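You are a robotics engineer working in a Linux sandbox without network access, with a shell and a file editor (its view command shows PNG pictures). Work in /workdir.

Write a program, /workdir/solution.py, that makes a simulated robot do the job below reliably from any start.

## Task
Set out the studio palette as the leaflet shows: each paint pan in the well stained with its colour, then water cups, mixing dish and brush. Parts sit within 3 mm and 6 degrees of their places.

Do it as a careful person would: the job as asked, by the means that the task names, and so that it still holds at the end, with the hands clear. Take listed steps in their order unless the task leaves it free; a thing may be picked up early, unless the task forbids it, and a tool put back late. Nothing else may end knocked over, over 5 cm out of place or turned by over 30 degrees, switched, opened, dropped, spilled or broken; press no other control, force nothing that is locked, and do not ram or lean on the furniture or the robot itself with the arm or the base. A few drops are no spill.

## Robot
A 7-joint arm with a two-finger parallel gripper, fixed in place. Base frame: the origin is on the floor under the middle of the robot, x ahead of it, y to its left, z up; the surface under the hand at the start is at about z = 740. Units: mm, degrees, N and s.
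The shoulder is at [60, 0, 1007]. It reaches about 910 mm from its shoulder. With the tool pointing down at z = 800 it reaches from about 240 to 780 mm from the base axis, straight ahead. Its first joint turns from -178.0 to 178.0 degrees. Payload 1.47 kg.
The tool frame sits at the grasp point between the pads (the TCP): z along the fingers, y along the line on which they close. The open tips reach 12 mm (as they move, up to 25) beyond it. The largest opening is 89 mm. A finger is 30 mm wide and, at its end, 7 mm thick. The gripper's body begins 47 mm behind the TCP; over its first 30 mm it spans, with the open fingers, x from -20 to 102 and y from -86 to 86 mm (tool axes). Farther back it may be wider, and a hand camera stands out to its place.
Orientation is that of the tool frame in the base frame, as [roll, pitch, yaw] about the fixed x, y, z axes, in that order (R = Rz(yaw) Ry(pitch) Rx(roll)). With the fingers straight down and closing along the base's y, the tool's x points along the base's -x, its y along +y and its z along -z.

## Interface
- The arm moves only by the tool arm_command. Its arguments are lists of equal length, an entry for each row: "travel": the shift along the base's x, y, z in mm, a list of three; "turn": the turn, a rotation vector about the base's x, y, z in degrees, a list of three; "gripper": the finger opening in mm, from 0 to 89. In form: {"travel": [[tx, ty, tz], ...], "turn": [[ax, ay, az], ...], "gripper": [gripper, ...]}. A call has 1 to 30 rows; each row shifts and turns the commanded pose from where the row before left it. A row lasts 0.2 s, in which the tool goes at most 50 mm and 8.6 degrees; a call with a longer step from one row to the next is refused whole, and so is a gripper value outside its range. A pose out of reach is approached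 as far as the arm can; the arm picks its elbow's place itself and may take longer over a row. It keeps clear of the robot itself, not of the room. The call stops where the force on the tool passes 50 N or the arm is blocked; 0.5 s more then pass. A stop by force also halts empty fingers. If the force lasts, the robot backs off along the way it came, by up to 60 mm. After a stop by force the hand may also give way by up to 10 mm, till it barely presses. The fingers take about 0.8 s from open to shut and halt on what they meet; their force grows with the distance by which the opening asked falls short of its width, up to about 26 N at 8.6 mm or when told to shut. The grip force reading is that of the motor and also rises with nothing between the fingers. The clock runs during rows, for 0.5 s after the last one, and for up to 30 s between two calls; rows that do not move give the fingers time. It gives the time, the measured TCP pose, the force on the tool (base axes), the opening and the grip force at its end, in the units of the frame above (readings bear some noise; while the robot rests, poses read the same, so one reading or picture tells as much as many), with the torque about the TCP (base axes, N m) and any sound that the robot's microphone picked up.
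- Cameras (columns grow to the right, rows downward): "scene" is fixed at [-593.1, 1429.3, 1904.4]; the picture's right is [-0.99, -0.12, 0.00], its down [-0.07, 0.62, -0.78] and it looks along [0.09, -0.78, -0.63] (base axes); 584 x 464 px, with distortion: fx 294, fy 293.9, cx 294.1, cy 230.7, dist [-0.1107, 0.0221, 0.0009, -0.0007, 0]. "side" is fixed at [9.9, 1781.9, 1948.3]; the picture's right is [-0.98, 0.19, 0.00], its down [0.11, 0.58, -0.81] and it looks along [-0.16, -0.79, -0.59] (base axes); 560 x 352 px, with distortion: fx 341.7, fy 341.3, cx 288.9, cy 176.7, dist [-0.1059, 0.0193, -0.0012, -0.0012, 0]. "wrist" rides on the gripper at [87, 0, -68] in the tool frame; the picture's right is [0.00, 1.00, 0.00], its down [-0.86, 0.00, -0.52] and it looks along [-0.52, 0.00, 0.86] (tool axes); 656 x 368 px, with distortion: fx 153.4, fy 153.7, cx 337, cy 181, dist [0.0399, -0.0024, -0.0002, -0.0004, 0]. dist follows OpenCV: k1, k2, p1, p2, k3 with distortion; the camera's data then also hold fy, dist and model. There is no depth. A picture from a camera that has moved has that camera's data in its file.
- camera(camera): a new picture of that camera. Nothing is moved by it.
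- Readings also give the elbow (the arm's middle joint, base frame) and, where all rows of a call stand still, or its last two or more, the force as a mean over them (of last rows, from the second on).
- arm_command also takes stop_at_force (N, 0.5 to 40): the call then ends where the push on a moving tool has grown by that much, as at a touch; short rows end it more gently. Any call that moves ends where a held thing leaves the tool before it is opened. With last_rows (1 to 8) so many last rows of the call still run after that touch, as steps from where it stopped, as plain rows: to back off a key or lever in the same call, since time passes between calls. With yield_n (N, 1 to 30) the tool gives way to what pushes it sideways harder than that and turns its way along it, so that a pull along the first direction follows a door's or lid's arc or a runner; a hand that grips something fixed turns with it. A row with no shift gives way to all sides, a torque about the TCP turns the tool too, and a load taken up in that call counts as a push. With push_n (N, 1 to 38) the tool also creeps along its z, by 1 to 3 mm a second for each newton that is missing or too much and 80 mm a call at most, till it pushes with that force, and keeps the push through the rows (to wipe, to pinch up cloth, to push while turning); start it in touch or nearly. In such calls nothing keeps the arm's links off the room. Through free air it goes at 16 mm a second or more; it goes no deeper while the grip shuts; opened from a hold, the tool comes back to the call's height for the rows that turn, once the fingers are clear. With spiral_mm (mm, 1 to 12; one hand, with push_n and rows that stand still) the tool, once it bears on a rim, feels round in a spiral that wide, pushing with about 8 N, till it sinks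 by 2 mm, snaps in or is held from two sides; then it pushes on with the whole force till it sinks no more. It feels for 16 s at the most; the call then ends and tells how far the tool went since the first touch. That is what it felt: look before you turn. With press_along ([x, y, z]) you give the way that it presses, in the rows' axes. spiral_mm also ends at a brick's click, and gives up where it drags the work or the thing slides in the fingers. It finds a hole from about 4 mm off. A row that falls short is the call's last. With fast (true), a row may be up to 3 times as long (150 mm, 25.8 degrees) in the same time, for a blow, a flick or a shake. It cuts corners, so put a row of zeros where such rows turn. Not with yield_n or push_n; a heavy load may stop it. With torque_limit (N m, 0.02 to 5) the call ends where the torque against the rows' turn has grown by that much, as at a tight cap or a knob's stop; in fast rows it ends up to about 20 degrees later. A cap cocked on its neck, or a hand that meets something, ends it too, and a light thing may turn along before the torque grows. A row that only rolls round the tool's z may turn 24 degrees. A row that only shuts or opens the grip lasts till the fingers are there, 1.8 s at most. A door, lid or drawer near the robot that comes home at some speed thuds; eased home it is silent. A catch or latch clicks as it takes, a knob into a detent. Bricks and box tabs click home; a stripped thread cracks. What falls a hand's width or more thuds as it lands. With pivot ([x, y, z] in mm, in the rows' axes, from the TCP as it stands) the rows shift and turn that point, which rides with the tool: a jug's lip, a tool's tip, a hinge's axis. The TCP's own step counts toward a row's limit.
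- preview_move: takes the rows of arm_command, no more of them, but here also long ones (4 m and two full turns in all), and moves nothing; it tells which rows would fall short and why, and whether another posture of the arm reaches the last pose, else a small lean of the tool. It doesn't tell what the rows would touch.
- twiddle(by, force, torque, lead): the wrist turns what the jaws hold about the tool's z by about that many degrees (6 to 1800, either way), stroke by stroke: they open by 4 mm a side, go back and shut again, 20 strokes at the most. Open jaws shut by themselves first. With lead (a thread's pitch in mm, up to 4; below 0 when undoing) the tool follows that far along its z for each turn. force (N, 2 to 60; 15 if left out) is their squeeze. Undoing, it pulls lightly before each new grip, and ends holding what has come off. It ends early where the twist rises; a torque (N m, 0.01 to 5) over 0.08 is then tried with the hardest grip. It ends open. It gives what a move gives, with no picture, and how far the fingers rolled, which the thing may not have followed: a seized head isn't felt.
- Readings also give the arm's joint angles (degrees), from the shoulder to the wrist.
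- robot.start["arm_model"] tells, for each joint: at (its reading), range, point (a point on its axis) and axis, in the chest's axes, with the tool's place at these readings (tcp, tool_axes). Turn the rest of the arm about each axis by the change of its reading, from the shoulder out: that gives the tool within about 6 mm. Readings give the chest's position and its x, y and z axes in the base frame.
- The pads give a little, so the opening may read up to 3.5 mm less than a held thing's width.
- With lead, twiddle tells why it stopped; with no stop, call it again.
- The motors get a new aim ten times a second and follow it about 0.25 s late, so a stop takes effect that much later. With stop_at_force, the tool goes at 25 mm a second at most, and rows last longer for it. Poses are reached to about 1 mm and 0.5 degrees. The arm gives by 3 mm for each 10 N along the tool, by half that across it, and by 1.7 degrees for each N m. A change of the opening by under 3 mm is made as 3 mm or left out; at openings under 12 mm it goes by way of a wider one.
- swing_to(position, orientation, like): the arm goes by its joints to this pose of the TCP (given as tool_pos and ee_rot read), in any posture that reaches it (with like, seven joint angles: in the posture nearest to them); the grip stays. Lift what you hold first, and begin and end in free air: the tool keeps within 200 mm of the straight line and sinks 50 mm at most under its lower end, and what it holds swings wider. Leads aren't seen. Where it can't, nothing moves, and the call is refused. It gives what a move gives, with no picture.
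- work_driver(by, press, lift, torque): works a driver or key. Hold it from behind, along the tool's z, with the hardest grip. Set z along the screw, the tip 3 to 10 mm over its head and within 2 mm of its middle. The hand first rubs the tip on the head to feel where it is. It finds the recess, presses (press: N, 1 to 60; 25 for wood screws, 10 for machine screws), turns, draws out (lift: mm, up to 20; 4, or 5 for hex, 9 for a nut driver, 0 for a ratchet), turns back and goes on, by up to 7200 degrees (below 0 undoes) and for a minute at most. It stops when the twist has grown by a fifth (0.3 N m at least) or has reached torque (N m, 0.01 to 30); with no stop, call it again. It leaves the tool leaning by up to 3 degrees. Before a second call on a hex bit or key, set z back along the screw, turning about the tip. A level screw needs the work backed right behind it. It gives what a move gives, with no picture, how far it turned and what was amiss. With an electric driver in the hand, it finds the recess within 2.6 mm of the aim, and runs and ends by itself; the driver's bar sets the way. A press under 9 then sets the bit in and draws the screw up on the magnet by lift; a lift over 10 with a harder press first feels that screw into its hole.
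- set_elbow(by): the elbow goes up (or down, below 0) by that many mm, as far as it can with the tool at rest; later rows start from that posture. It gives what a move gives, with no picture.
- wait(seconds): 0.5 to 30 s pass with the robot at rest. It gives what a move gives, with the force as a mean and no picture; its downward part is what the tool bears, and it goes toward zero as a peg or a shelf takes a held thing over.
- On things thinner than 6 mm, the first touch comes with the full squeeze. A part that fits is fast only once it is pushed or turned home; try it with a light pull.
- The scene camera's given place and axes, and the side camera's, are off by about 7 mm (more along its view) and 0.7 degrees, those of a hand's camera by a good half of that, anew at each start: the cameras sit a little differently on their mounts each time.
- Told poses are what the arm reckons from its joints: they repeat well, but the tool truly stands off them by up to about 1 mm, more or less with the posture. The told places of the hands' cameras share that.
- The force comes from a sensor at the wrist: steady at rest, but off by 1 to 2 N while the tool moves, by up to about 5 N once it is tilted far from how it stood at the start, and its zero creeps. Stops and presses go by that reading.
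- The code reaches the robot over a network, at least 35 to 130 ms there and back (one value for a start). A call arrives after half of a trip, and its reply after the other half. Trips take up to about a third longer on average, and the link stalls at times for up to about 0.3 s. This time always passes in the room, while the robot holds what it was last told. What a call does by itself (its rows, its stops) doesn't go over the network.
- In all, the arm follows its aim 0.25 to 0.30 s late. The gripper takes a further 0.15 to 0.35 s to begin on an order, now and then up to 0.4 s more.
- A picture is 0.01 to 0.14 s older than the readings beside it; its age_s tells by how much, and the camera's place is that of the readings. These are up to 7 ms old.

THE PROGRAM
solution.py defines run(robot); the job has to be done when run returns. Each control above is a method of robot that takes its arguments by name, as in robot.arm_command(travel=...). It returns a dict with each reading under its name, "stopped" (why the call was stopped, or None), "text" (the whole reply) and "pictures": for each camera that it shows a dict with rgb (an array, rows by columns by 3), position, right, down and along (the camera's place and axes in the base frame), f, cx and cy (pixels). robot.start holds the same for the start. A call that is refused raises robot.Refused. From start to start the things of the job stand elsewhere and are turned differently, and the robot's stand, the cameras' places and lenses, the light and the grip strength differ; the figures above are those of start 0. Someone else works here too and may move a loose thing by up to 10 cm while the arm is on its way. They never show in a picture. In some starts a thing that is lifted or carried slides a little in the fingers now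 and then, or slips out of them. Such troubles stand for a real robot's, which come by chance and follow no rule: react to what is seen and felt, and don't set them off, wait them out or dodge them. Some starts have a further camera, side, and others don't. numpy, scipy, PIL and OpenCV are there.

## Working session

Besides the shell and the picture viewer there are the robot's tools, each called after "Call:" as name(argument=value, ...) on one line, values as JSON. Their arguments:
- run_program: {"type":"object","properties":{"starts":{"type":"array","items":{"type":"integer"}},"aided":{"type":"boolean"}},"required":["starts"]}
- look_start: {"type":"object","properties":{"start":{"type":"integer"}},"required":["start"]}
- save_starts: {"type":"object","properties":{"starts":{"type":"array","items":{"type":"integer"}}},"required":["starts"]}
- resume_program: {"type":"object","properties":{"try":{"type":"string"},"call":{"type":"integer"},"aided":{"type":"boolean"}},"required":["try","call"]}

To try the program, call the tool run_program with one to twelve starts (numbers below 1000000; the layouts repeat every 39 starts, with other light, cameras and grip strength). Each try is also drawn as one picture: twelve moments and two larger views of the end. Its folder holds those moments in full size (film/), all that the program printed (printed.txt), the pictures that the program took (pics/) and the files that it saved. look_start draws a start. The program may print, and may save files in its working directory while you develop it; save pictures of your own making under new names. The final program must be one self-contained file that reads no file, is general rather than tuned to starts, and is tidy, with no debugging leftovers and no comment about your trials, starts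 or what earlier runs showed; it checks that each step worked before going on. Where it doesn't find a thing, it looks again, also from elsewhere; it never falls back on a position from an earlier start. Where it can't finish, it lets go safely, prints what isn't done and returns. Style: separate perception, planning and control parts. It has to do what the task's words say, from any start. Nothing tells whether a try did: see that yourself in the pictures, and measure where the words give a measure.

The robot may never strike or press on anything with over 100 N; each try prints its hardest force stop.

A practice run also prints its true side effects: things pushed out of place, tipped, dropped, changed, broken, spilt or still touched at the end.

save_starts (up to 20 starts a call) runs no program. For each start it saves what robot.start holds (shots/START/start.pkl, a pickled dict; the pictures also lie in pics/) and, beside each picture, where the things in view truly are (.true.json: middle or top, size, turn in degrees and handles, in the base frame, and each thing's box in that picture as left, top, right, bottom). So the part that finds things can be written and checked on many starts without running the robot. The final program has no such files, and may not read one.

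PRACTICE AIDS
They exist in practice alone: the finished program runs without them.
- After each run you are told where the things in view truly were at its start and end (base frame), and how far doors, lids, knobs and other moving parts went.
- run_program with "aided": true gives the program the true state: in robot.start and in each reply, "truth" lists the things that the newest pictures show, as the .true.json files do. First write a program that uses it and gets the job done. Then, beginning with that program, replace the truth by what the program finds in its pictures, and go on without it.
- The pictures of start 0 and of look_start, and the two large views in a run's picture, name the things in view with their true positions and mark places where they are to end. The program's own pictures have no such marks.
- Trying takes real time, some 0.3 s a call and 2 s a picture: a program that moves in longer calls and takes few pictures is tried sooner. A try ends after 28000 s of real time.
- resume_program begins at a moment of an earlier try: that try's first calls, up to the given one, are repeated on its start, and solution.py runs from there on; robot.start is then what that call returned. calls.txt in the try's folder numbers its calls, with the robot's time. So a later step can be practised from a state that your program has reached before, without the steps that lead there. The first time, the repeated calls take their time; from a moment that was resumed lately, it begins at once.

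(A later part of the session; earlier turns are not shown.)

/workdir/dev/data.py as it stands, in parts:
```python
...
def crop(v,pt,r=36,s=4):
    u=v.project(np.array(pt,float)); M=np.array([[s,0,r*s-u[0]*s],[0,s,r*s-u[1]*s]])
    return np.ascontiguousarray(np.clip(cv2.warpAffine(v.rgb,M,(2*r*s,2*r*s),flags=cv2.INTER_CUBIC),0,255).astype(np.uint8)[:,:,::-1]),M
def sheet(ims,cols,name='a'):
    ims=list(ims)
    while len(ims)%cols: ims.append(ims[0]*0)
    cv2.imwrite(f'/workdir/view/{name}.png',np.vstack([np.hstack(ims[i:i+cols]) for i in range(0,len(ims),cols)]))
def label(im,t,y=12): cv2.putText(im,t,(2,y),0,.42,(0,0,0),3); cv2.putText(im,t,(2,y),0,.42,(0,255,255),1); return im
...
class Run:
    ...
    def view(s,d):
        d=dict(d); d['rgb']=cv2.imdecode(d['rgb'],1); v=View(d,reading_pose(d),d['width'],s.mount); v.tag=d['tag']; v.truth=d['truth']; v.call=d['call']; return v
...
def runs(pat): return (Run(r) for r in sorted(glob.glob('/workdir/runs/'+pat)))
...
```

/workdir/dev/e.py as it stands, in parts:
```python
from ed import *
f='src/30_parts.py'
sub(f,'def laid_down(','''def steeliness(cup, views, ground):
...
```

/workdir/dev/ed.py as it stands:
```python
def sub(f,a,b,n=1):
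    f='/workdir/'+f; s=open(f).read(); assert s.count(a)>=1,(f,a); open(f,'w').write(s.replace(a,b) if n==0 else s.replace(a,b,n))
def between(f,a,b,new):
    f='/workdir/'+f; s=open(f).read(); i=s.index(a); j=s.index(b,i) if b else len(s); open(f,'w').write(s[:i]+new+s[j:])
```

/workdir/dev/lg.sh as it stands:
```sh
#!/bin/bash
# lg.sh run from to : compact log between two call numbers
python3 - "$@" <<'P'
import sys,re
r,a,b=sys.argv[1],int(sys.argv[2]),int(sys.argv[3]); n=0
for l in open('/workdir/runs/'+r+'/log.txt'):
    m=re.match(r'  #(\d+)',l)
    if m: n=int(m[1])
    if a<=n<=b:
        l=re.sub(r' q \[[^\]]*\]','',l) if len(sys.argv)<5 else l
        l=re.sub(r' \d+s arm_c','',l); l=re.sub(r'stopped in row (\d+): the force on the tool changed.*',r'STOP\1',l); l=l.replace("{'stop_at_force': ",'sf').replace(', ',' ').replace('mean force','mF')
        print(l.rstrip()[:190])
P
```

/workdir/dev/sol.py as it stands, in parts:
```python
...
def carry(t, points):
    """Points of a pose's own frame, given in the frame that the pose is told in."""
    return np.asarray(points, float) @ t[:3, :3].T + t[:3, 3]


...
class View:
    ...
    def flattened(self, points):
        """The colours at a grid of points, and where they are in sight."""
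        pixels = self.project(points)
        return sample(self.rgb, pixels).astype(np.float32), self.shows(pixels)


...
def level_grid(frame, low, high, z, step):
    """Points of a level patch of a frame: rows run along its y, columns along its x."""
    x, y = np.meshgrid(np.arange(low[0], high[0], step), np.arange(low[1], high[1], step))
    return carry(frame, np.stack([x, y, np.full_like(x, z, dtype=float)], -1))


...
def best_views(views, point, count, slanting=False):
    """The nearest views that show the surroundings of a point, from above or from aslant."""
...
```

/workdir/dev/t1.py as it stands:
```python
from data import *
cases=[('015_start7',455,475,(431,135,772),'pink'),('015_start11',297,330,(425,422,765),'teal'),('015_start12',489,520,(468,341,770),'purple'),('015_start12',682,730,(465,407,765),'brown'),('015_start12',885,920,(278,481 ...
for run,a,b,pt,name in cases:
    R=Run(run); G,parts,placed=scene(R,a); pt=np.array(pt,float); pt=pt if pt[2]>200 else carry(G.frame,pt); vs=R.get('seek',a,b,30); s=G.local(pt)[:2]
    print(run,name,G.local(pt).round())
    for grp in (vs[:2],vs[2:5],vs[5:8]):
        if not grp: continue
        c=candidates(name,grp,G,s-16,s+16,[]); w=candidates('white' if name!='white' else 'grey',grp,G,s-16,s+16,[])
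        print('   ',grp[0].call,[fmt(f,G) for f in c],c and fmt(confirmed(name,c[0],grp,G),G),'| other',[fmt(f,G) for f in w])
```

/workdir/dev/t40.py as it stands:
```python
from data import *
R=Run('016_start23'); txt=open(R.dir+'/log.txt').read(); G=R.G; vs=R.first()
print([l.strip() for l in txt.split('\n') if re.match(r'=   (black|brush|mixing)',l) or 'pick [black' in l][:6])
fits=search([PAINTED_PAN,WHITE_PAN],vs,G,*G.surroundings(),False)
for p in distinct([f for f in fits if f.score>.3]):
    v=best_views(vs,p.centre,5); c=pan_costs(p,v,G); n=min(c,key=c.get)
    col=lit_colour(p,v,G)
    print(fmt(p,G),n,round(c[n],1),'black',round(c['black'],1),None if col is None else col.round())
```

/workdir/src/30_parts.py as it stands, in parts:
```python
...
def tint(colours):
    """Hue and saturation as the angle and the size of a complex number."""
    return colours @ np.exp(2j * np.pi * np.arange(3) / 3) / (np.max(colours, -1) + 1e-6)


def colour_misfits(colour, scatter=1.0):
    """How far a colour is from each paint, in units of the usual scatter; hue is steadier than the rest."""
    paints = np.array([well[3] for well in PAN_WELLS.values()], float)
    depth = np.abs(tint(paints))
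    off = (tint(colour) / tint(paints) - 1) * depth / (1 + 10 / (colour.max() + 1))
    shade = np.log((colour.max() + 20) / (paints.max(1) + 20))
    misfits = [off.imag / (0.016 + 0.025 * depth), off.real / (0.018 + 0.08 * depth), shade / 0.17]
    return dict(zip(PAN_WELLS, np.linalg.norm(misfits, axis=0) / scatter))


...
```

```bash
cd /workdir/dev; python3 - <<'E'
from ed import *
sub('src/30_parts.py','''    depth = np.abs(tint(paints))
    off = (tint(colour) / tint(paints) - 1) * depth / (1 + 10 / (colour.max() + 1))
    shade = np.log((colour.max() + 20) / (paints.max(1) + 20))
    misfits = [off.imag / (0.016 + 0.025 * depth), off.real / (0.018 + 0.08 * depth), shade / 0.17]
''','''    depth, noise = np.abs(tint(paints)), 2.2 / (colour.max() + 1)
    off = (tint(colour) / tint(paints) - 1) * depth
    misfits = [off.imag / np.hypot(0.016 + 0.025 * depth, noise), off.real / np.hypot(0.018 + 0.08 * depth, noise),
               np.log((colour.max() + 20) / (paints.max(1) + 20)) / 0.17]
''')
E
./build.sh log.py trace.py; export OMP_NUM_THREADS=1; python3 t40.py | grep "63.2 -195" | tail -1; python3 t1.py 2>&1 | tail -12
```

```text
<pan [ -63.2 -195.2  -10.6] tilt 26 yaw 95 s0.52> black 1.9 black 1.9 [35. 31. 29.]
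    905 ['<pan [-213.7  -58.6   -5. ] tilt 180 yaw -76 s0.52>'] <pan [-213.8  -58.6   -5. ] tilt 180 yaw -76 s0.52> | other []
015_start12 orange [171. -40.  -5.]
    1041 ['<pan [171.3 -39.4  -5. ] tilt 180 yaw -16 s0.49>'] <pan [171.3 -39.4  -5. ] tilt 180 yaw -16 s0.49> | other []
    1047 ['<pan [171.4 -39.3  -4.1] tilt 177 yaw -16 s0.52>'] <pan [171.4 -39.3  -4.1] tilt 177 yaw -16 s0.51> | other []
    1056 ['<pan [171.6 -38.8  -5. ] tilt 180 yaw -17 s0.53>'] <pan [171.6 -38.8  -5. ] tilt 180 yaw -17 s0.53> | other ['<white [170.7 -39.4  -5. ] tilt 0 yaw 163 s0.54>']
015_start16 white [-68.  -9.   1.]
    295 ['<white [-69.7  -8.4   1. ] tilt 0 yaw 175 s0.41>'] <white [-69.7  -8.4   1. ] tilt 0 yaw 175 s0.41> | other ['<pan [-69.5 -10.    1. ] tilt 180 yaw -3 s0.37>']
    301 ['<white [-69.4  -9.6   1. ] tilt 0 yaw 175 s0.44>'] <white [-69.4  -9.6   1. ] tilt 0 yaw 175 s0.44> | other ['<pan [-70.2 -10.7   1. ] tilt 180 yaw -4 s0.38>']
    310 ['<white [-69.7 -10.3  -1.5] tilt 1 yaw 176 s0.43>'] <white [-69.7 -10.3  -1.5] tilt 1 yaw 176 s0.43> | other []
015_start16 white [-122.   23.    1.]
    363 ['<white [-122.1   23.2    1. ] tilt 180 yaw -90 s0.29>'] <white [-122.1   23.2    1. ] tilt 180 yaw -90 s0.29> | other []
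    369 ['<white [-120.5   23.5    1. ] tilt 180 yaw -90 s0.25>'] <white [-120.4   23.5    1. ] tilt 180 yaw -90 s0.25> | other []
```

Call:
run_program(starts=[36,38,58,71,40,50,54,56])

```text
start 36: the program ran to its end; ended at 869 s after 687 calls; force stops 0; side effects: none; picture: runs/019_start36/film.png
truly, at the start (base frame, mm): green paint pan middle [312.0, -249.0, 756.0], turned -15.0 degrees; teal paint pan middle [315.0, -137.0, 759.0], turned -97.0 degrees; blue paint pan middle [458.0, -134.0, 759.0], turned -120.0 degrees; black paint pan middle [271.0, 230.0, 759.0], turned 76.0 degrees; grey paint pan middle [396.0, -208.0, 759.0], turned 111.0 degrees; brown paint pan middle [269.0, 311.0, 759.0], turned 102.0 degrees; purple paint pan middle [610.0, 365.0, 759.0], turned 52.0 degrees; pink paint pan middle [585.0, 442.0, 759.0], turned -10.0 degrees; red paint pan middle [275.0, 95.0, 759.0], turned 107.0 degrees; orange paint pan middle [257.0, -1.0, 756.0], turned 87.0 degrees; gold paint pan middle [537.0, -256.0, 754.0], turned -143.0 degrees; yellow paint pan middle [412.0, 483.0, 759.0], turned -154.0 degrees; beige paint pan middle [417.0, 407.0, 759.0], turned -65.0 degrees; white paint pan middle [622.0, -165.0, 756.0], turned 122.0 degrees; mixing dish middle [500.0, 395.0, 766.0], turned -86.0 degrees; small water cup middle [529.0, -94.0, 768.0], turned 116.0 degrees
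truly, at the end (base frame, mm): green paint pan middle [516.0, 222.0, 765.0], turned -90.0 degrees; teal paint pan middle [517.0, 176.0, 765.0], turned -90.0 degrees; blue paint pan middle [517.0, 130.0, 765.0], turned -90.0 degrees; black paint pan middle [517.0, 84.0, 765.0], turned 90.0 degrees; grey paint pan middle [517.0, 38.0, 765.0], turned -90.0 degrees; brown paint pan middle [469.0, 8.0, 765.0], turned 0.0 degrees; purple paint pan middle [422.0, 8.0, 765.0], turned -180.0 degrees; pink paint pan middle [373.0, 38.0, 765.0], turned -90.0 degrees; red paint pan middle [373.0, 84.0, 765.0], turned 90.0 degrees; orange paint pan middle [373.0, 130.0, 765.0], turned -90.0 degrees; gold paint pan middle [373.0, 176.0, 765.0], turned -90.0 degrees; yellow paint pan middle [373.0, 222.0, 765.0], turned 90.0 degrees; beige paint pan middle [422.0, 252.0, 765.0], turned -180.0 degrees; white paint pan middle [468.0, 252.0, 765.0], turned 0.0 degrees; mixing dish middle [445.0, 160.0, 772.0], turned -90.0 degrees; small water cup middle [469.0, 66.0, 774.0], turned -154.0 degrees
The palette is set out.
1519s #687 pick:grey the part has moved #96; put_home:yellow the arm was stopped on its way #350; slid mixing dish [-0.5  0.1  5.5] p-0.1 #631; slid mixing dish [-0.5  0.1  5.5] p-0.1 #633

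start 38: the program ran to its end; ended at 722 s after 569 calls; force stops 0; side effects: none; picture: runs/019_start38/film.png
truly, at the start (base frame, mm): green paint pan middle [620.0, 135.0, 759.0], turned 156.0 degrees; teal paint pan middle [658.0, 83.0, 754.0], turned 80.0 degrees; blue paint pan middle [468.0, 45.0, 759.0], turned -89.0 degrees; black paint pan middle [-1.0, 456.0, 759.0], turned -61.0 degrees; grey paint pan middle [505.0, 11.0, 759.0], turned -46.0 degrees; brown paint pan middle [253.0, 639.0, 759.0], turned -1.0 degrees; purple paint pan middle [148.0, 303.0, 759.0], turned 110.0 degrees; pink paint pan middle [161.0, 402.0, 759.0], turned 140.0 degrees; red paint pan middle [684.0, 160.0, 759.0], turned 146.0 degrees; orange paint pan middle [316.0, 144.0, 759.0], turned -91.0 degrees; gold paint pan middle [555.0, -13.0, 755.0], turned -169.0 degrees; yellow paint pan middle [70.0, 580.0, 755.0], turned -170.0 degrees; beige paint pan middle [136.0, 486.0, 759.0], turned -54.0 degrees; white paint pan middle [574.0, 332.0, 759.0], turned -64.0 degrees; mixing dish middle [216.0, 562.0, 766.0], turned -41.0 degrees; small water cup middle [682.0, 240.0, 768.0], turned -134.0 degrees
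truly, at the end (base frame, mm): green paint pan middle [351.0, 451.0, 765.0], turned 135.0 degrees; teal paint pan middle [383.0, 418.0, 765.0], turned -45.0 degrees; blue paint pan middle [415.0, 386.0, 765.0], turned -45.0 degrees; black paint pan middle [448.0, 353.0, 765.0], turned -45.0 degrees; grey paint pan middle [480.0, 321.0, 765.0], turned 135.0 degrees; brown paint pan middle [468.0, 265.0, 765.0], turned 45.0 degrees; purple paint pan middle [435.0, 233.0, 765.0], turned -135.0 degrees; pink paint pan middle [379.0, 219.0, 765.0], turned 135.0 degrees; red paint pan middle [347.0, 252.0, 765.0], turned 135.0 degrees; orange paint pan middle [314.0, 285.0, 765.0], turned -45.0 degrees; gold paint pan middle [281.0, 317.0, 765.0], turned -45.0 degrees; yellow paint pan middle [249.0, 350.0, 765.0], turned 135.0 degrees; beige paint pan middle [262.0, 406.0, 765.0], turned -135.0 degrees; white paint pan middle [295.0, 438.0, 765.0], turned -136.0 degrees; mixing dish middle [344.0, 356.0, 772.0], turned -45.0 degrees; small water cup middle [393.0, 273.0, 774.0], turned -90.0 degrees
The palette is set out.
1354s #569 pick:teal the part has moved #162; jiggled -0.5 #461

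start 58: the program ran to its end; ended at 1090 s after 839 calls; force stops 0; side effects: none; picture: runs/019_start58/film.png
truly, at the start (base frame, mm): green paint pan middle [437.0, -356.0, 748.0], turned 98.0 degrees; teal paint pan middle [385.0, -267.0, 759.0], turned -179.0 degrees; blue paint pan middle [499.0, -218.0, 759.0], turned 88.0 degrees; black paint pan middle [609.0, 174.0, 759.0], turned 65.0 degrees; grey paint pan middle [328.0, -355.0, 754.0], turned 169.0 degrees; brown paint pan middle [306.0, 294.0, 759.0], turned -117.0 degrees; purple paint pan middle [588.0, 273.0, 759.0], turned -171.0 degrees; pink paint pan middle [316.0, 410.0, 755.0], turned 63.0 degrees; red paint pan middle [270.0, -167.0, 759.0], turned -164.0 degrees; orange paint pan middle [289.0, -230.0, 759.0], turned 10.0 degrees; gold paint pan middle [489.0, -287.0, 759.0], turned -69.0 degrees; yellow paint pan middle [438.0, 411.0, 755.0], turned 180.0 degrees; beige paint pan middle [376.0, 340.0, 759.0], turned 116.0 degrees; white paint pan middle [323.0, -171.0, 759.0], turned 4.0 degrees; mixing dish middle [500.0, 295.0, 766.0], turned -86.0 degrees; small water cup middle [658.0, -311.0, 759.0], turned 88.0 degrees
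truly, at the end (base frame, mm): green paint pan middle [517.0, 121.0, 765.0], turned 90.0 degrees; teal paint pan middle [517.0, 76.0, 765.0], turned 90.0 degrees; blue paint pan middle [517.0, 29.0, 765.0], turned -90.0 degrees; black paint pan middle [517.0, -16.0, 765.0], turned 90.0 degrees; grey paint pan middle [517.0, -62.0, 765.0], turned -90.0 degrees; brown paint pan middle [469.0, -93.0, 765.0], turned 180.0 degrees; purple paint pan middle [422.0, -92.0, 765.0], turned 180.0 degrees; pink paint pan middle [373.0, -63.0, 765.0], turned 90.0 degrees; red paint pan middle [374.0, -17.0, 765.0], turned -90.0 degrees; orange paint pan middle [373.0, 29.0, 765.0], turned 90.0 degrees; gold paint pan middle [373.0, 75.0, 765.0], turned -90.0 degrees; yellow paint pan middle [373.0, 121.0, 765.0], turned -90.0 degrees; beige paint pan middle [422.0, 151.0, 765.0], turned -1.0 degrees; white paint pan middle [468.0, 151.0, 765.0], turned 0.0 degrees; mixing dish middle [445.0, 59.0, 772.0], turned -90.0 degrees; small water cup middle [421.0, -35.0, 774.0], turned -177.0 degrees
The palette is set out.
1915s #839 survey missing ['mixing dish'] #100; survey missing [] #167; short 6.7 white #318; short 6.7 white #322; short 6.7 white #326; jiggled -0.3 #327; put_home:yellow the arm was stopped on its way #416; jiggled -0.5 #737; take:mixing dish the part is not in the fingers #766

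start 71: the program ran to its end; ended at 880 s after 697 calls; force stops 0; side effects: none; picture: runs/019_start71/film.png
truly, at the start (base frame, mm): green paint pan middle [642.0, 247.0, 759.0], turned 78.0 degrees; teal paint pan middle [595.0, 182.0, 759.0], turned 95.0 degrees; blue paint pan middle [674.0, 162.0, 753.0], turned -42.0 degrees; black paint pan middle [388.0, 598.0, 759.0], turned 36.0 degrees; grey paint pan middle [505.0, 82.0, 759.0], turned -46.0 degrees; brown paint pan middle [16.0, 512.0, 759.0], turned 146.0 degrees; purple paint pan middle [139.0, 347.0, 753.0], turned 40.0 degrees; pink paint pan middle [165.0, 498.0, 759.0], turned 136.0 degrees; red paint pan middle [500.0, 260.0, 759.0], turned 123.0 degrees; orange paint pan middle [396.0, 140.0, 759.0], turned 35.0 degrees; gold paint pan middle [589.0, 76.0, 753.0], turned 118.0 degrees; yellow paint pan middle [49.0, 627.0, 755.0], turned -136.0 degrees; beige paint pan middle [113.0, 557.0, 759.0], turned -53.0 degrees; white paint pan middle [574.0, 413.0, 759.0], turned 21.0 degrees; mixing dish middle [186.0, 630.0, 766.0], turned -49.0 degrees; small water cup middle [619.0, 348.0, 768.0], turned -42.0 degrees
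truly, at the end (base frame, mm): green paint pan middle [350.0, 522.0, 765.0], turned -45.0 degrees; teal paint pan middle [383.0, 490.0, 765.0], turned -44.0 degrees; blue paint pan middle [415.0, 458.0, 765.0], turned 135.0 degrees; black paint pan middle [447.0, 425.0, 765.0], turned 135.0 degrees; grey paint pan middle [480.0, 392.0, 765.0], turned 135.0 degrees; brown paint pan middle [466.0, 337.0, 765.0], turned 46.0 degrees; purple paint pan middle [435.0, 304.0, 765.0], turned -135.0 degrees; pink paint pan middle [379.0, 291.0, 765.0], turned 135.0 degrees; red paint pan middle [346.0, 323.0, 765.0], turned 135.0 degrees; orange paint pan middle [314.0, 355.0, 765.0], turned 135.0 degrees; gold paint pan middle [281.0, 389.0, 765.0], turned 135.0 degrees; yellow paint pan middle [248.0, 420.0, 765.0], turned 135.0 degrees; beige paint pan middle [262.0, 476.0, 765.0], turned -135.0 degrees; white paint pan middle [295.0, 509.0, 765.0], turned 45.0 degrees; mixing dish middle [343.0, 428.0, 772.0], turned -45.0 degrees; small water cup middle [427.0, 379.0, 774.0], turned 48.0 degrees
The palette is set out.
1539s #697 set_down:gold the place is out of reach #403; set_down:gold the place is out of reach #414; set_down:gold the place is out of reach #425; set_down:gold the place is out of reach #436

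start 40: the program ran to its end; ended at 934 s after 711 calls; force stops 0; side effects: none; picture: runs/019_start40/film.png
truly, at the start (base frame, mm): green paint pan middle [609.0, 93.0, 759.0], turned 150.0 degrees; teal paint pan middle [708.0, 94.0, 759.0], turned -171.0 degrees; blue paint pan middle [560.0, 35.0, 759.0], turned 174.0 degrees; black paint pan middle [74.0, 429.0, 756.0], turned -61.0 degrees; grey paint pan middle [639.0, 3.0, 755.0], turned 100.0 degrees; brown paint pan middle [193.0, 370.0, 759.0], turned 88.0 degrees; purple paint pan middle [311.0, 486.0, 759.0], turned 78.0 degrees; pink paint pan middle [341.0, 642.0, 759.0], turned -164.0 degrees; red paint pan middle [541.0, 152.0, 759.0], turned -49.0 degrees; orange paint pan middle [551.0, -52.0, 754.0], turned 136.0 degrees; gold paint pan middle [657.0, 176.0, 759.0], turned -42.0 degrees; yellow paint pan middle [163.0, 530.0, 759.0], turned -49.0 degrees; beige paint pan middle [207.0, 513.0, 759.0], turned 142.0 degrees; white paint pan middle [770.0, 278.0, 753.0], turned 62.0 degrees; mixing dish middle [255.0, 586.0, 766.0], turned -32.0 degrees; small water cup middle [661.0, 320.0, 768.0], turned 39.0 degrees
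truly, at the end (base frame, mm): green paint pan middle [422.0, 451.0, 765.0], turned 135.0 degrees; teal paint pan middle [454.0, 419.0, 765.0], turned 135.0 degrees; blue paint pan middle [486.0, 386.0, 765.0], turned 135.0 degrees; black paint pan middle [519.0, 353.0, 765.0], turned -45.0 degrees; grey paint pan middle [552.0, 320.0, 765.0], turned 135.0 degrees; brown paint pan middle [538.0, 265.0, 765.0], turned 44.0 degrees; purple paint pan middle [505.0, 232.0, 765.0], turned -135.0 degrees; pink paint pan middle [450.0, 219.0, 765.0], turned 135.0 degrees; red paint pan middle [417.0, 252.0, 765.0], turned -45.0 degrees; orange paint pan middle [384.0, 284.0, 765.0], turned 134.0 degrees; gold paint pan middle [353.0, 317.0, 765.0], turned -45.0 degrees; yellow paint pan middle [320.0, 350.0, 765.0], turned -45.0 degrees; beige paint pan middle [333.0, 405.0, 765.0], turned 44.0 degrees; white paint pan middle [366.0, 438.0, 765.0], turned 45.0 degrees; mixing dish middle [415.0, 356.0, 772.0], turned -45.0 degrees; small water cup middle [497.0, 306.0, 774.0], turned 106.0 degrees
The palette is set out.
1686s #711 survey missing ['second cup'] #141; survey missing [] #198; jiggled -0.5 #593; jiggled 0.1 #616; unseated brush #691

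start 50: the program ran to its end; ended at 1014 s after 813 calls; force stops 0; side effects: none; picture: runs/019_start50/film.png
truly, at the start (base frame, mm): green paint pan middle [589.0, 93.0, 759.0], turned 118.0 degrees; teal paint pan middle [626.0, 51.0, 754.0], turned -99.0 degrees; blue paint pan middle [689.0, 211.0, 759.0], turned -149.0 degrees; black paint pan middle [195.0, 359.0, 753.0], turned -110.0 degrees; grey paint pan middle [647.0, 138.0, 759.0], turned -120.0 degrees; brown paint pan middle [245.0, 505.0, 759.0], turned 140.0 degrees; purple paint pan middle [334.0, 696.0, 759.0], turned 25.0 degrees; pink paint pan middle [266.0, 303.0, 755.0], turned -37.0 degrees; red paint pan middle [541.0, 223.0, 759.0], turned -49.0 degrees; orange paint pan middle [640.0, 424.0, 759.0], turned 113.0 degrees; gold paint pan middle [522.0, 144.0, 759.0], turned 108.0 degrees; beige paint pan middle [207.0, 556.0, 759.0], turned -54.0 degrees; white paint pan middle [399.0, 211.0, 759.0], turned -144.0 degrees; mixing dish middle [286.0, 633.0, 766.0], turned -41.0 degrees; small water cup middle [692.0, 317.0, 768.0], turned 170.0 degrees; small water cup middle [764.0, 291.0, 768.0], turned -97.0 degrees
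truly, at the end (base frame, mm): green paint pan middle [420.0, 522.0, 765.0], turned 135.0 degrees; teal paint pan middle [453.0, 490.0, 765.0], turned 135.0 degrees; blue paint pan middle [485.0, 457.0, 765.0], turned -45.0 degrees; black paint pan middle [518.0, 424.0, 765.0], turned 134.0 degrees; grey paint pan middle [550.0, 391.0, 765.0], turned -45.0 degrees; brown paint pan middle [536.0, 336.0, 765.0], turned 45.0 degrees; purple paint pan middle [503.0, 303.0, 765.0], turned 45.0 degrees; pink paint pan middle [448.0, 290.0, 765.0], turned -45.0 degrees; red paint pan middle [415.0, 323.0, 765.0], turned -45.0 degrees; orange paint pan middle [383.0, 355.0, 765.0], turned 135.0 degrees; gold paint pan middle [351.0, 388.0, 765.0], turned 135.0 degrees; yellow paint pan middle [318.0, 421.0, 765.0], turned 135.0 degrees; beige paint pan middle [332.0, 476.0, 765.0], turned -135.0 degrees; white paint pan middle [365.0, 509.0, 765.0], turned -135.0 degrees; mixing dish middle [413.0, 427.0, 772.0], turned -45.0 degrees; small water cup middle [496.0, 377.0, 774.0], turned -100.0 degrees
The palette is set out.
1746s #813 unseated white #256; unseated yellow #378; survey missing [] #662; jiggled 0.2 #681

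start 54: the program ran to its end; ended at 892 s after 667 calls; force stops 0; side effects: none; picture: runs/019_start54/film.png
truly, at the start (base frame, mm): green paint pan middle [484.0, 181.0, 759.0], turned -177.0 degrees; teal paint pan middle [567.0, 133.0, 748.0], turned -35.0 degrees; blue paint pan middle [558.0, 206.0, 759.0], turned -47.0 degrees; black paint pan middle [171.0, 391.0, 754.0], turned 50.0 degrees; grey paint pan middle [641.0, 235.0, 759.0], turned 151.0 degrees; brown paint pan middle [16.0, 539.0, 753.0], turned 46.0 degrees; purple paint pan middle [301.0, 730.0, 759.0], turned -143.0 degrees; pink paint pan middle [170.0, 581.0, 759.0], turned -107.0 degrees; red paint pan middle [305.0, 303.0, 759.0], turned 152.0 degrees; orange paint pan middle [429.0, 209.0, 759.0], turned 49.0 degrees; gold paint pan middle [577.0, 267.0, 759.0], turned -126.0 degrees; yellow paint pan middle [73.0, 742.0, 753.0], turned 173.0 degrees; beige paint pan middle [110.0, 680.0, 759.0], turned -60.0 degrees; white paint pan middle [511.0, 353.0, 759.0], turned 51.0 degrees; mixing dish middle [216.0, 704.0, 766.0], turned -41.0 degrees; small water cup middle [555.0, 400.0, 768.0], turned -55.0 degrees
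truly, at the end (base frame, mm): green paint pan middle [350.0, 593.0, 765.0], turned 135.0 degrees; teal paint pan middle [382.0, 561.0, 765.0], turned -45.0 degrees; blue paint pan middle [415.0, 529.0, 765.0], turned 135.0 degrees; black paint pan middle [448.0, 496.0, 765.0], turned 135.0 degrees; grey paint pan middle [480.0, 463.0, 765.0], turned -45.0 degrees; brown paint pan middle [466.0, 408.0, 765.0], turned -135.0 degrees; purple paint pan middle [434.0, 375.0, 765.0], turned -135.0 degrees; pink paint pan middle [378.0, 361.0, 765.0], turned 135.0 degrees; red paint pan middle [346.0, 394.0, 765.0], turned 135.0 degrees; orange paint pan middle [313.0, 427.0, 765.0], turned 135.0 degrees; gold paint pan middle [281.0, 459.0, 765.0], turned -45.0 degrees; yellow paint pan middle [248.0, 492.0, 765.0], turned -45.0 degrees; beige paint pan middle [262.0, 548.0, 765.0], turned -135.0 degrees; white paint pan middle [294.0, 579.0, 765.0], turned 45.0 degrees; mixing dish middle [343.0, 499.0, 772.0], turned -45.0 degrees; small water cup middle [426.0, 449.0, 774.0], turned 18.0 degrees
The palette is set out.
1600s #667 slid first cup [ 0.4 -0.   4. ] p-0.4 #553; slid first cup [ 0.4 -0.   4. ] p-0.3 #555; jiggled 1.1 #580

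start 56: the program ran to its end; ended at 812 s after 625 calls; force stops 0; side effects: none; picture: runs/019_start56/film.png
truly, at the start (base frame, mm): green paint pan middle [657.0, 166.0, 756.0], turned 78.0 degrees; teal paint pan middle [450.0, 105.0, 759.0], turned -114.0 degrees; blue paint pan middle [560.0, 51.0, 753.0], turned 128.0 degrees; black paint pan middle [2.0, 538.0, 759.0], turned -171.0 degrees; grey paint pan middle [521.0, 16.0, 754.0], turned -154.0 degrees; brown paint pan middle [267.0, 586.0, 759.0], turned -46.0 degrees; purple paint pan middle [197.0, 518.0, 759.0], turned 154.0 degrees; pink paint pan middle [88.0, 429.0, 759.0], turned -47.0 degrees; red paint pan middle [304.0, 150.0, 759.0], turned 156.0 degrees; orange paint pan middle [401.0, 131.0, 759.0], turned -56.0 degrees; gold paint pan middle [529.0, 171.0, 759.0], turned 14.0 degrees; yellow paint pan middle [57.0, 565.0, 759.0], turned -49.0 degrees; beige paint pan middle [110.0, 511.0, 759.0], turned -87.0 degrees; white paint pan middle [544.0, 411.0, 755.0], turned -45.0 degrees; mixing dish middle [141.0, 641.0, 766.0], turned 70.0 degrees; small water cup middle [682.0, 224.0, 768.0], turned 134.0 degrees
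truly, at the end (base frame, mm): green paint pan middle [315.0, 487.0, 765.0], turned -45.0 degrees; teal paint pan middle [347.0, 454.0, 765.0], turned -45.0 degrees; blue paint pan middle [380.0, 421.0, 765.0], turned -46.0 degrees; black paint pan middle [412.0, 389.0, 765.0], turned -45.0 degrees; grey paint pan middle [445.0, 356.0, 765.0], turned -45.0 degrees; brown paint pan middle [432.0, 300.0, 765.0], turned -135.0 degrees; purple paint pan middle [399.0, 268.0, 765.0], turned -135.0 degrees; pink paint pan middle [343.0, 254.0, 765.0], turned -45.0 degrees; red paint pan middle [311.0, 287.0, 765.0], turned 135.0 degrees; orange paint pan middle [278.0, 320.0, 765.0], turned -45.0 degrees; gold paint pan middle [246.0, 353.0, 765.0], turned -45.0 degrees; yellow paint pan middle [213.0, 385.0, 765.0], turned -45.0 degrees; beige paint pan middle [226.0, 441.0, 765.0], turned -135.0 degrees; white paint pan middle [259.0, 473.0, 765.0], turned -135.0 degrees; mixing dish middle [308.0, 392.0, 772.0], turned -45.0 degrees; small water cup middle [357.0, 307.0, 774.0], turned -164.0 degrees
The palette is set out.
1489s #625 pick:green the part has moved #225; jiggled 0.4 #539
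```

```bash
cd /workdir/dev; ./lg.sh 019_start36 340 356 | grep -v "off \|palette_nearby\|lay_palette"; echo ------; ./lg.sh 019_start58 410 420 | grep -v "off \|palette_nearby\|lay_palette"
```

```text
  #340 14  [415.1 471.6 813.7] [180.0 -0.1 104.1] F [-0.2 -0.1 0.6] w 88.8 0.1
  #341 shot 86 seek:yellow
<<<<< confirmed <pan [-352.8 -32.7 -5.0] tilt 0 yaw 116 s0.62> best <pan [-352.8 -32.7 -5.0] tilt 0 yaw 116 s0.62>
<<<< look_closely [<pan [-352.8 -32.7 -5.0] tilt 0 yaw 116 s0.62> [V V]]
<<< seek [<pan [-352.8 -32.7 -5.0] tilt 0 yaw 116 s0.62> [V V]]
<<< is_home False
>>> pick [yellow <pan [-352.8 -32.7 -5.0] tilt 0 yaw 116 s0.62> [V V]] #341 912s
  #343 4  [411.8 483.1 819.1] [-179.9 -0.1 116.0] F [-0.3 -0.2 0.5] w 35.2 0.1
  #344 shot 87 pick:yellow
>>>> take [<pan [-352.7 -32.6 -5.0] tilt 0 yaw 116 s0.65> [0.0 0.0 26.3] 26.00] #344 915s
  #345 1  [411.8 483.3 812.8] [-179.9 -0.1 115.9] F [-0.1 -0.3 0.5] w 35.2 0.1
  #346 8 sf4} [411.8 482.6 784.7] [-179.9 -0.1 115.9] F [-0.3 -0.2 0.4] w 35.2 0.0
  #347 1  [411.7 482.6 784.7] [-179.9 -0.1 115.7] F [-0.2 -0.3 0.5] w 26.0 26.3 mF: [-0.22 -0.25 0.47]
  #348 3  [411.3 483.3 805.3] [-179.9 -0.1 115.7] F [-0.1 -0.3 0.1] w 26.0 27.1
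<<<< take None [0.2 0.0 26.0]
<<< pick <plan 0.6 w26+9 tz[0.0 0.0 -1.0] home>
>>> put_home [yellow <plan 0.6 w26+9 tz[0.0 0.0 -1.0] home>] #348 922s
  #350 18  [381.2 276.6 835.5] [-179.9 -0.3 24.4] F [-0.5 -0.2 0.3] w 14.4 0.0 stopped in row 14: the held thing left the tool; the commanded pose is now the measured one
!!! put_home TROUBLE the arm was stopped on its way
!! bring_home TROUBLE the arm was stopped on its way
>> free_the_hand [yellow] #350 928s
  #351 1  [381.3 276.5 835.4] [-179.9 -0.2 24.5] F [-0.2 -0.1 0.4] w 35.2 0.1 mF: [-0.14 -0.13 0.42]
  #352 3  [381.5 277.0 847.9] [-179.9 -0.3 24.5] F [-0.2 -0.1 0.4] w 35.2 0.0
  #353 1  [380.8 276.9 869.9] [-179.9 -0.3 24.5] F [-0.2 -0.2 0.5] w 35.2 0.0
<< free_the_hand None
>> bring_home [yellow] #353 931s
<<< clear_the_way False
>>> seek [yellow <pan [-146.7 -63.0 8.0] tilt 0 yaw 24 s0.00>] #353 931s
>>>> look_closely [yellow <pan [-146.7 -63.0 8.0] tilt 0 yaw 24 s0.00>] #353 931s
  #355 5  [370.1 279.0 828.8] [-179.7 -0.5 -8.9] F [-0.1 -0.3 0.6] w 88.4 0.0
  #356 shot 88 seek:yellow
------
  #410 shot 107 pick:yellow
>>>> take [<pan [-380.8 -5.7 -8.0] tilt 26 yaw 89 s0.57> [0.0 0.0 26.3] 26.00] #410 1158s
  #411 1  [437.4 436.0 805.5] [-178.8 25.7 90.4] F [-0.2 -0.1 0.5] w 34.7 0.0
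  #412 8 sf4} [436.1 423.3 779.2] [-178.8 25.8 90.4] F [0.0 -0.2 0.5] w 34.7 0.0
  #413 1  [436.0 423.3 779.2] [-178.9 25.7 90.2] F [0.0 -0.1 0.4] w 26.0 20.7 mF: [0.12 -0.08 0.28]
  #414 3  [436.1 422.9 799.2] [-178.8 25.7 90.2] F [-0.3 -0.3 0.3] w 26.0 21.0
<<<< take None [-0.5 0.0 26.5]
<<< pick <plan 1.6 w26+9 tz[0.0 0.0 -1.0] home>
>>> put_home [yellow <plan 1.6 w26+9 tz[0.0 0.0 -1.0] home>] #414 1165s
  #416 15  [391.8 212.1 839.4] [174.1 4.5 26.7] F [-0.2 -0.2 0.1] w 14.0 0.1 stopped in row 11: the held thing left the tool; the commanded pose is now the measured one
!!! put_home TROUBLE the arm was stopped on its way
!! bring_home TROUBLE the arm was stopped on its way
>> free_the_hand [yellow] #416 1169s
  #417 1  [391.5 212.2 839.3] [174.1 4.5 26.8] F [-0.2 0.3 0.2] w 34.7 0.1 mF: [-0.18 0.2 0.27]
  #418 3  [391.5 212.0 851.0] [174.1 4.5 26.8] F [0.0 0.1 0.3] w 34.7 0.1
  #419 1  [391.5 212.3 874.0] [174.1 4.4 26.8] F [0.4 -0.2 0.1] w 34.7 0.0
<< free_the_hand None
>> bring_home [yellow] #419 1172s
<<< clear_the_way False
>>> seek [yellow <pan [-178.2 -52.8 -5.0] tilt 0 yaw 27 s0.00>] #419 1172s
>>>> look_closely [yellow <pan [-178.2 -52.8 -5.0] tilt 0 yaw 27 s0.00>] #419 1172s
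```

View /workdir/runs/019_start58/film.png

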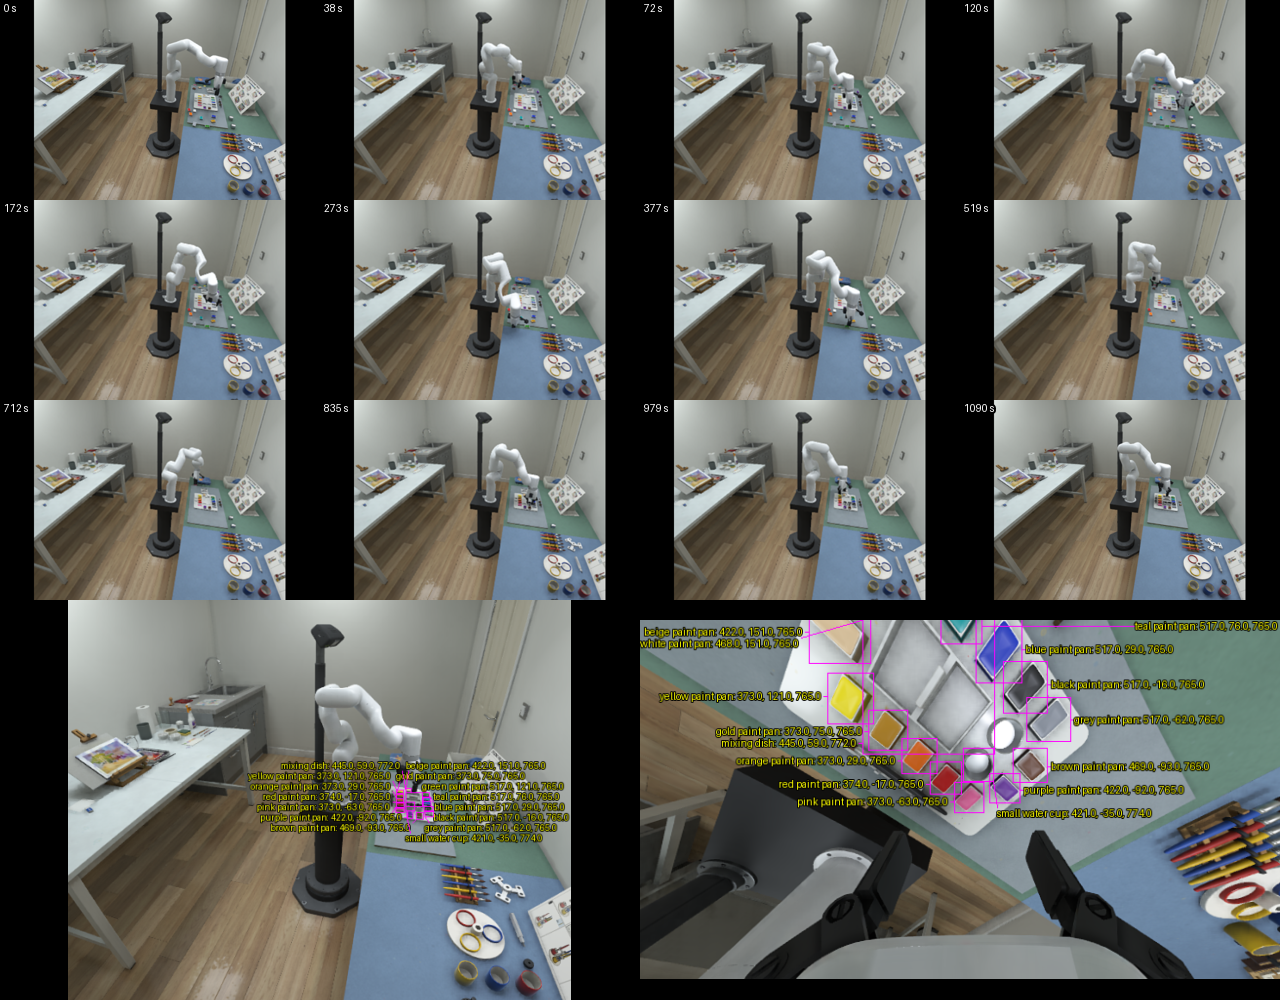

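```bash
cd /workdir/dev; export OMP_NUM_THREADS=1; cat > v2.py <<'E'
from data import *
import sys
ims=[]
for R in runs(sys.argv[1]):
    vs=[R.view(d) for d in R.raw[-4:]]; P=R.P
    v=best_views(vs,carry(P,(64,0,20)),1,True)[0]; ims.append(label(crop(v,carry(P,(64,0,15)),40,4)[0],R.name))
    g=level_grid(P,(-160,-140),(160,115),8,1.)[::-1]; v=best_views(vs,carry(P,(0,-114,10)),1)[0]
    im=np.clip(v.flattened(level_grid(P,(-120,-170),(120,70),10.9,.75)[::-1])[0],0,255).astype(np.uint8)[:,:,::-1]; ims.append(np.ascontiguousarray(im))
sheet(ims,4)
E
python3 v2.py '019_*'
```

```text
(no output)
```

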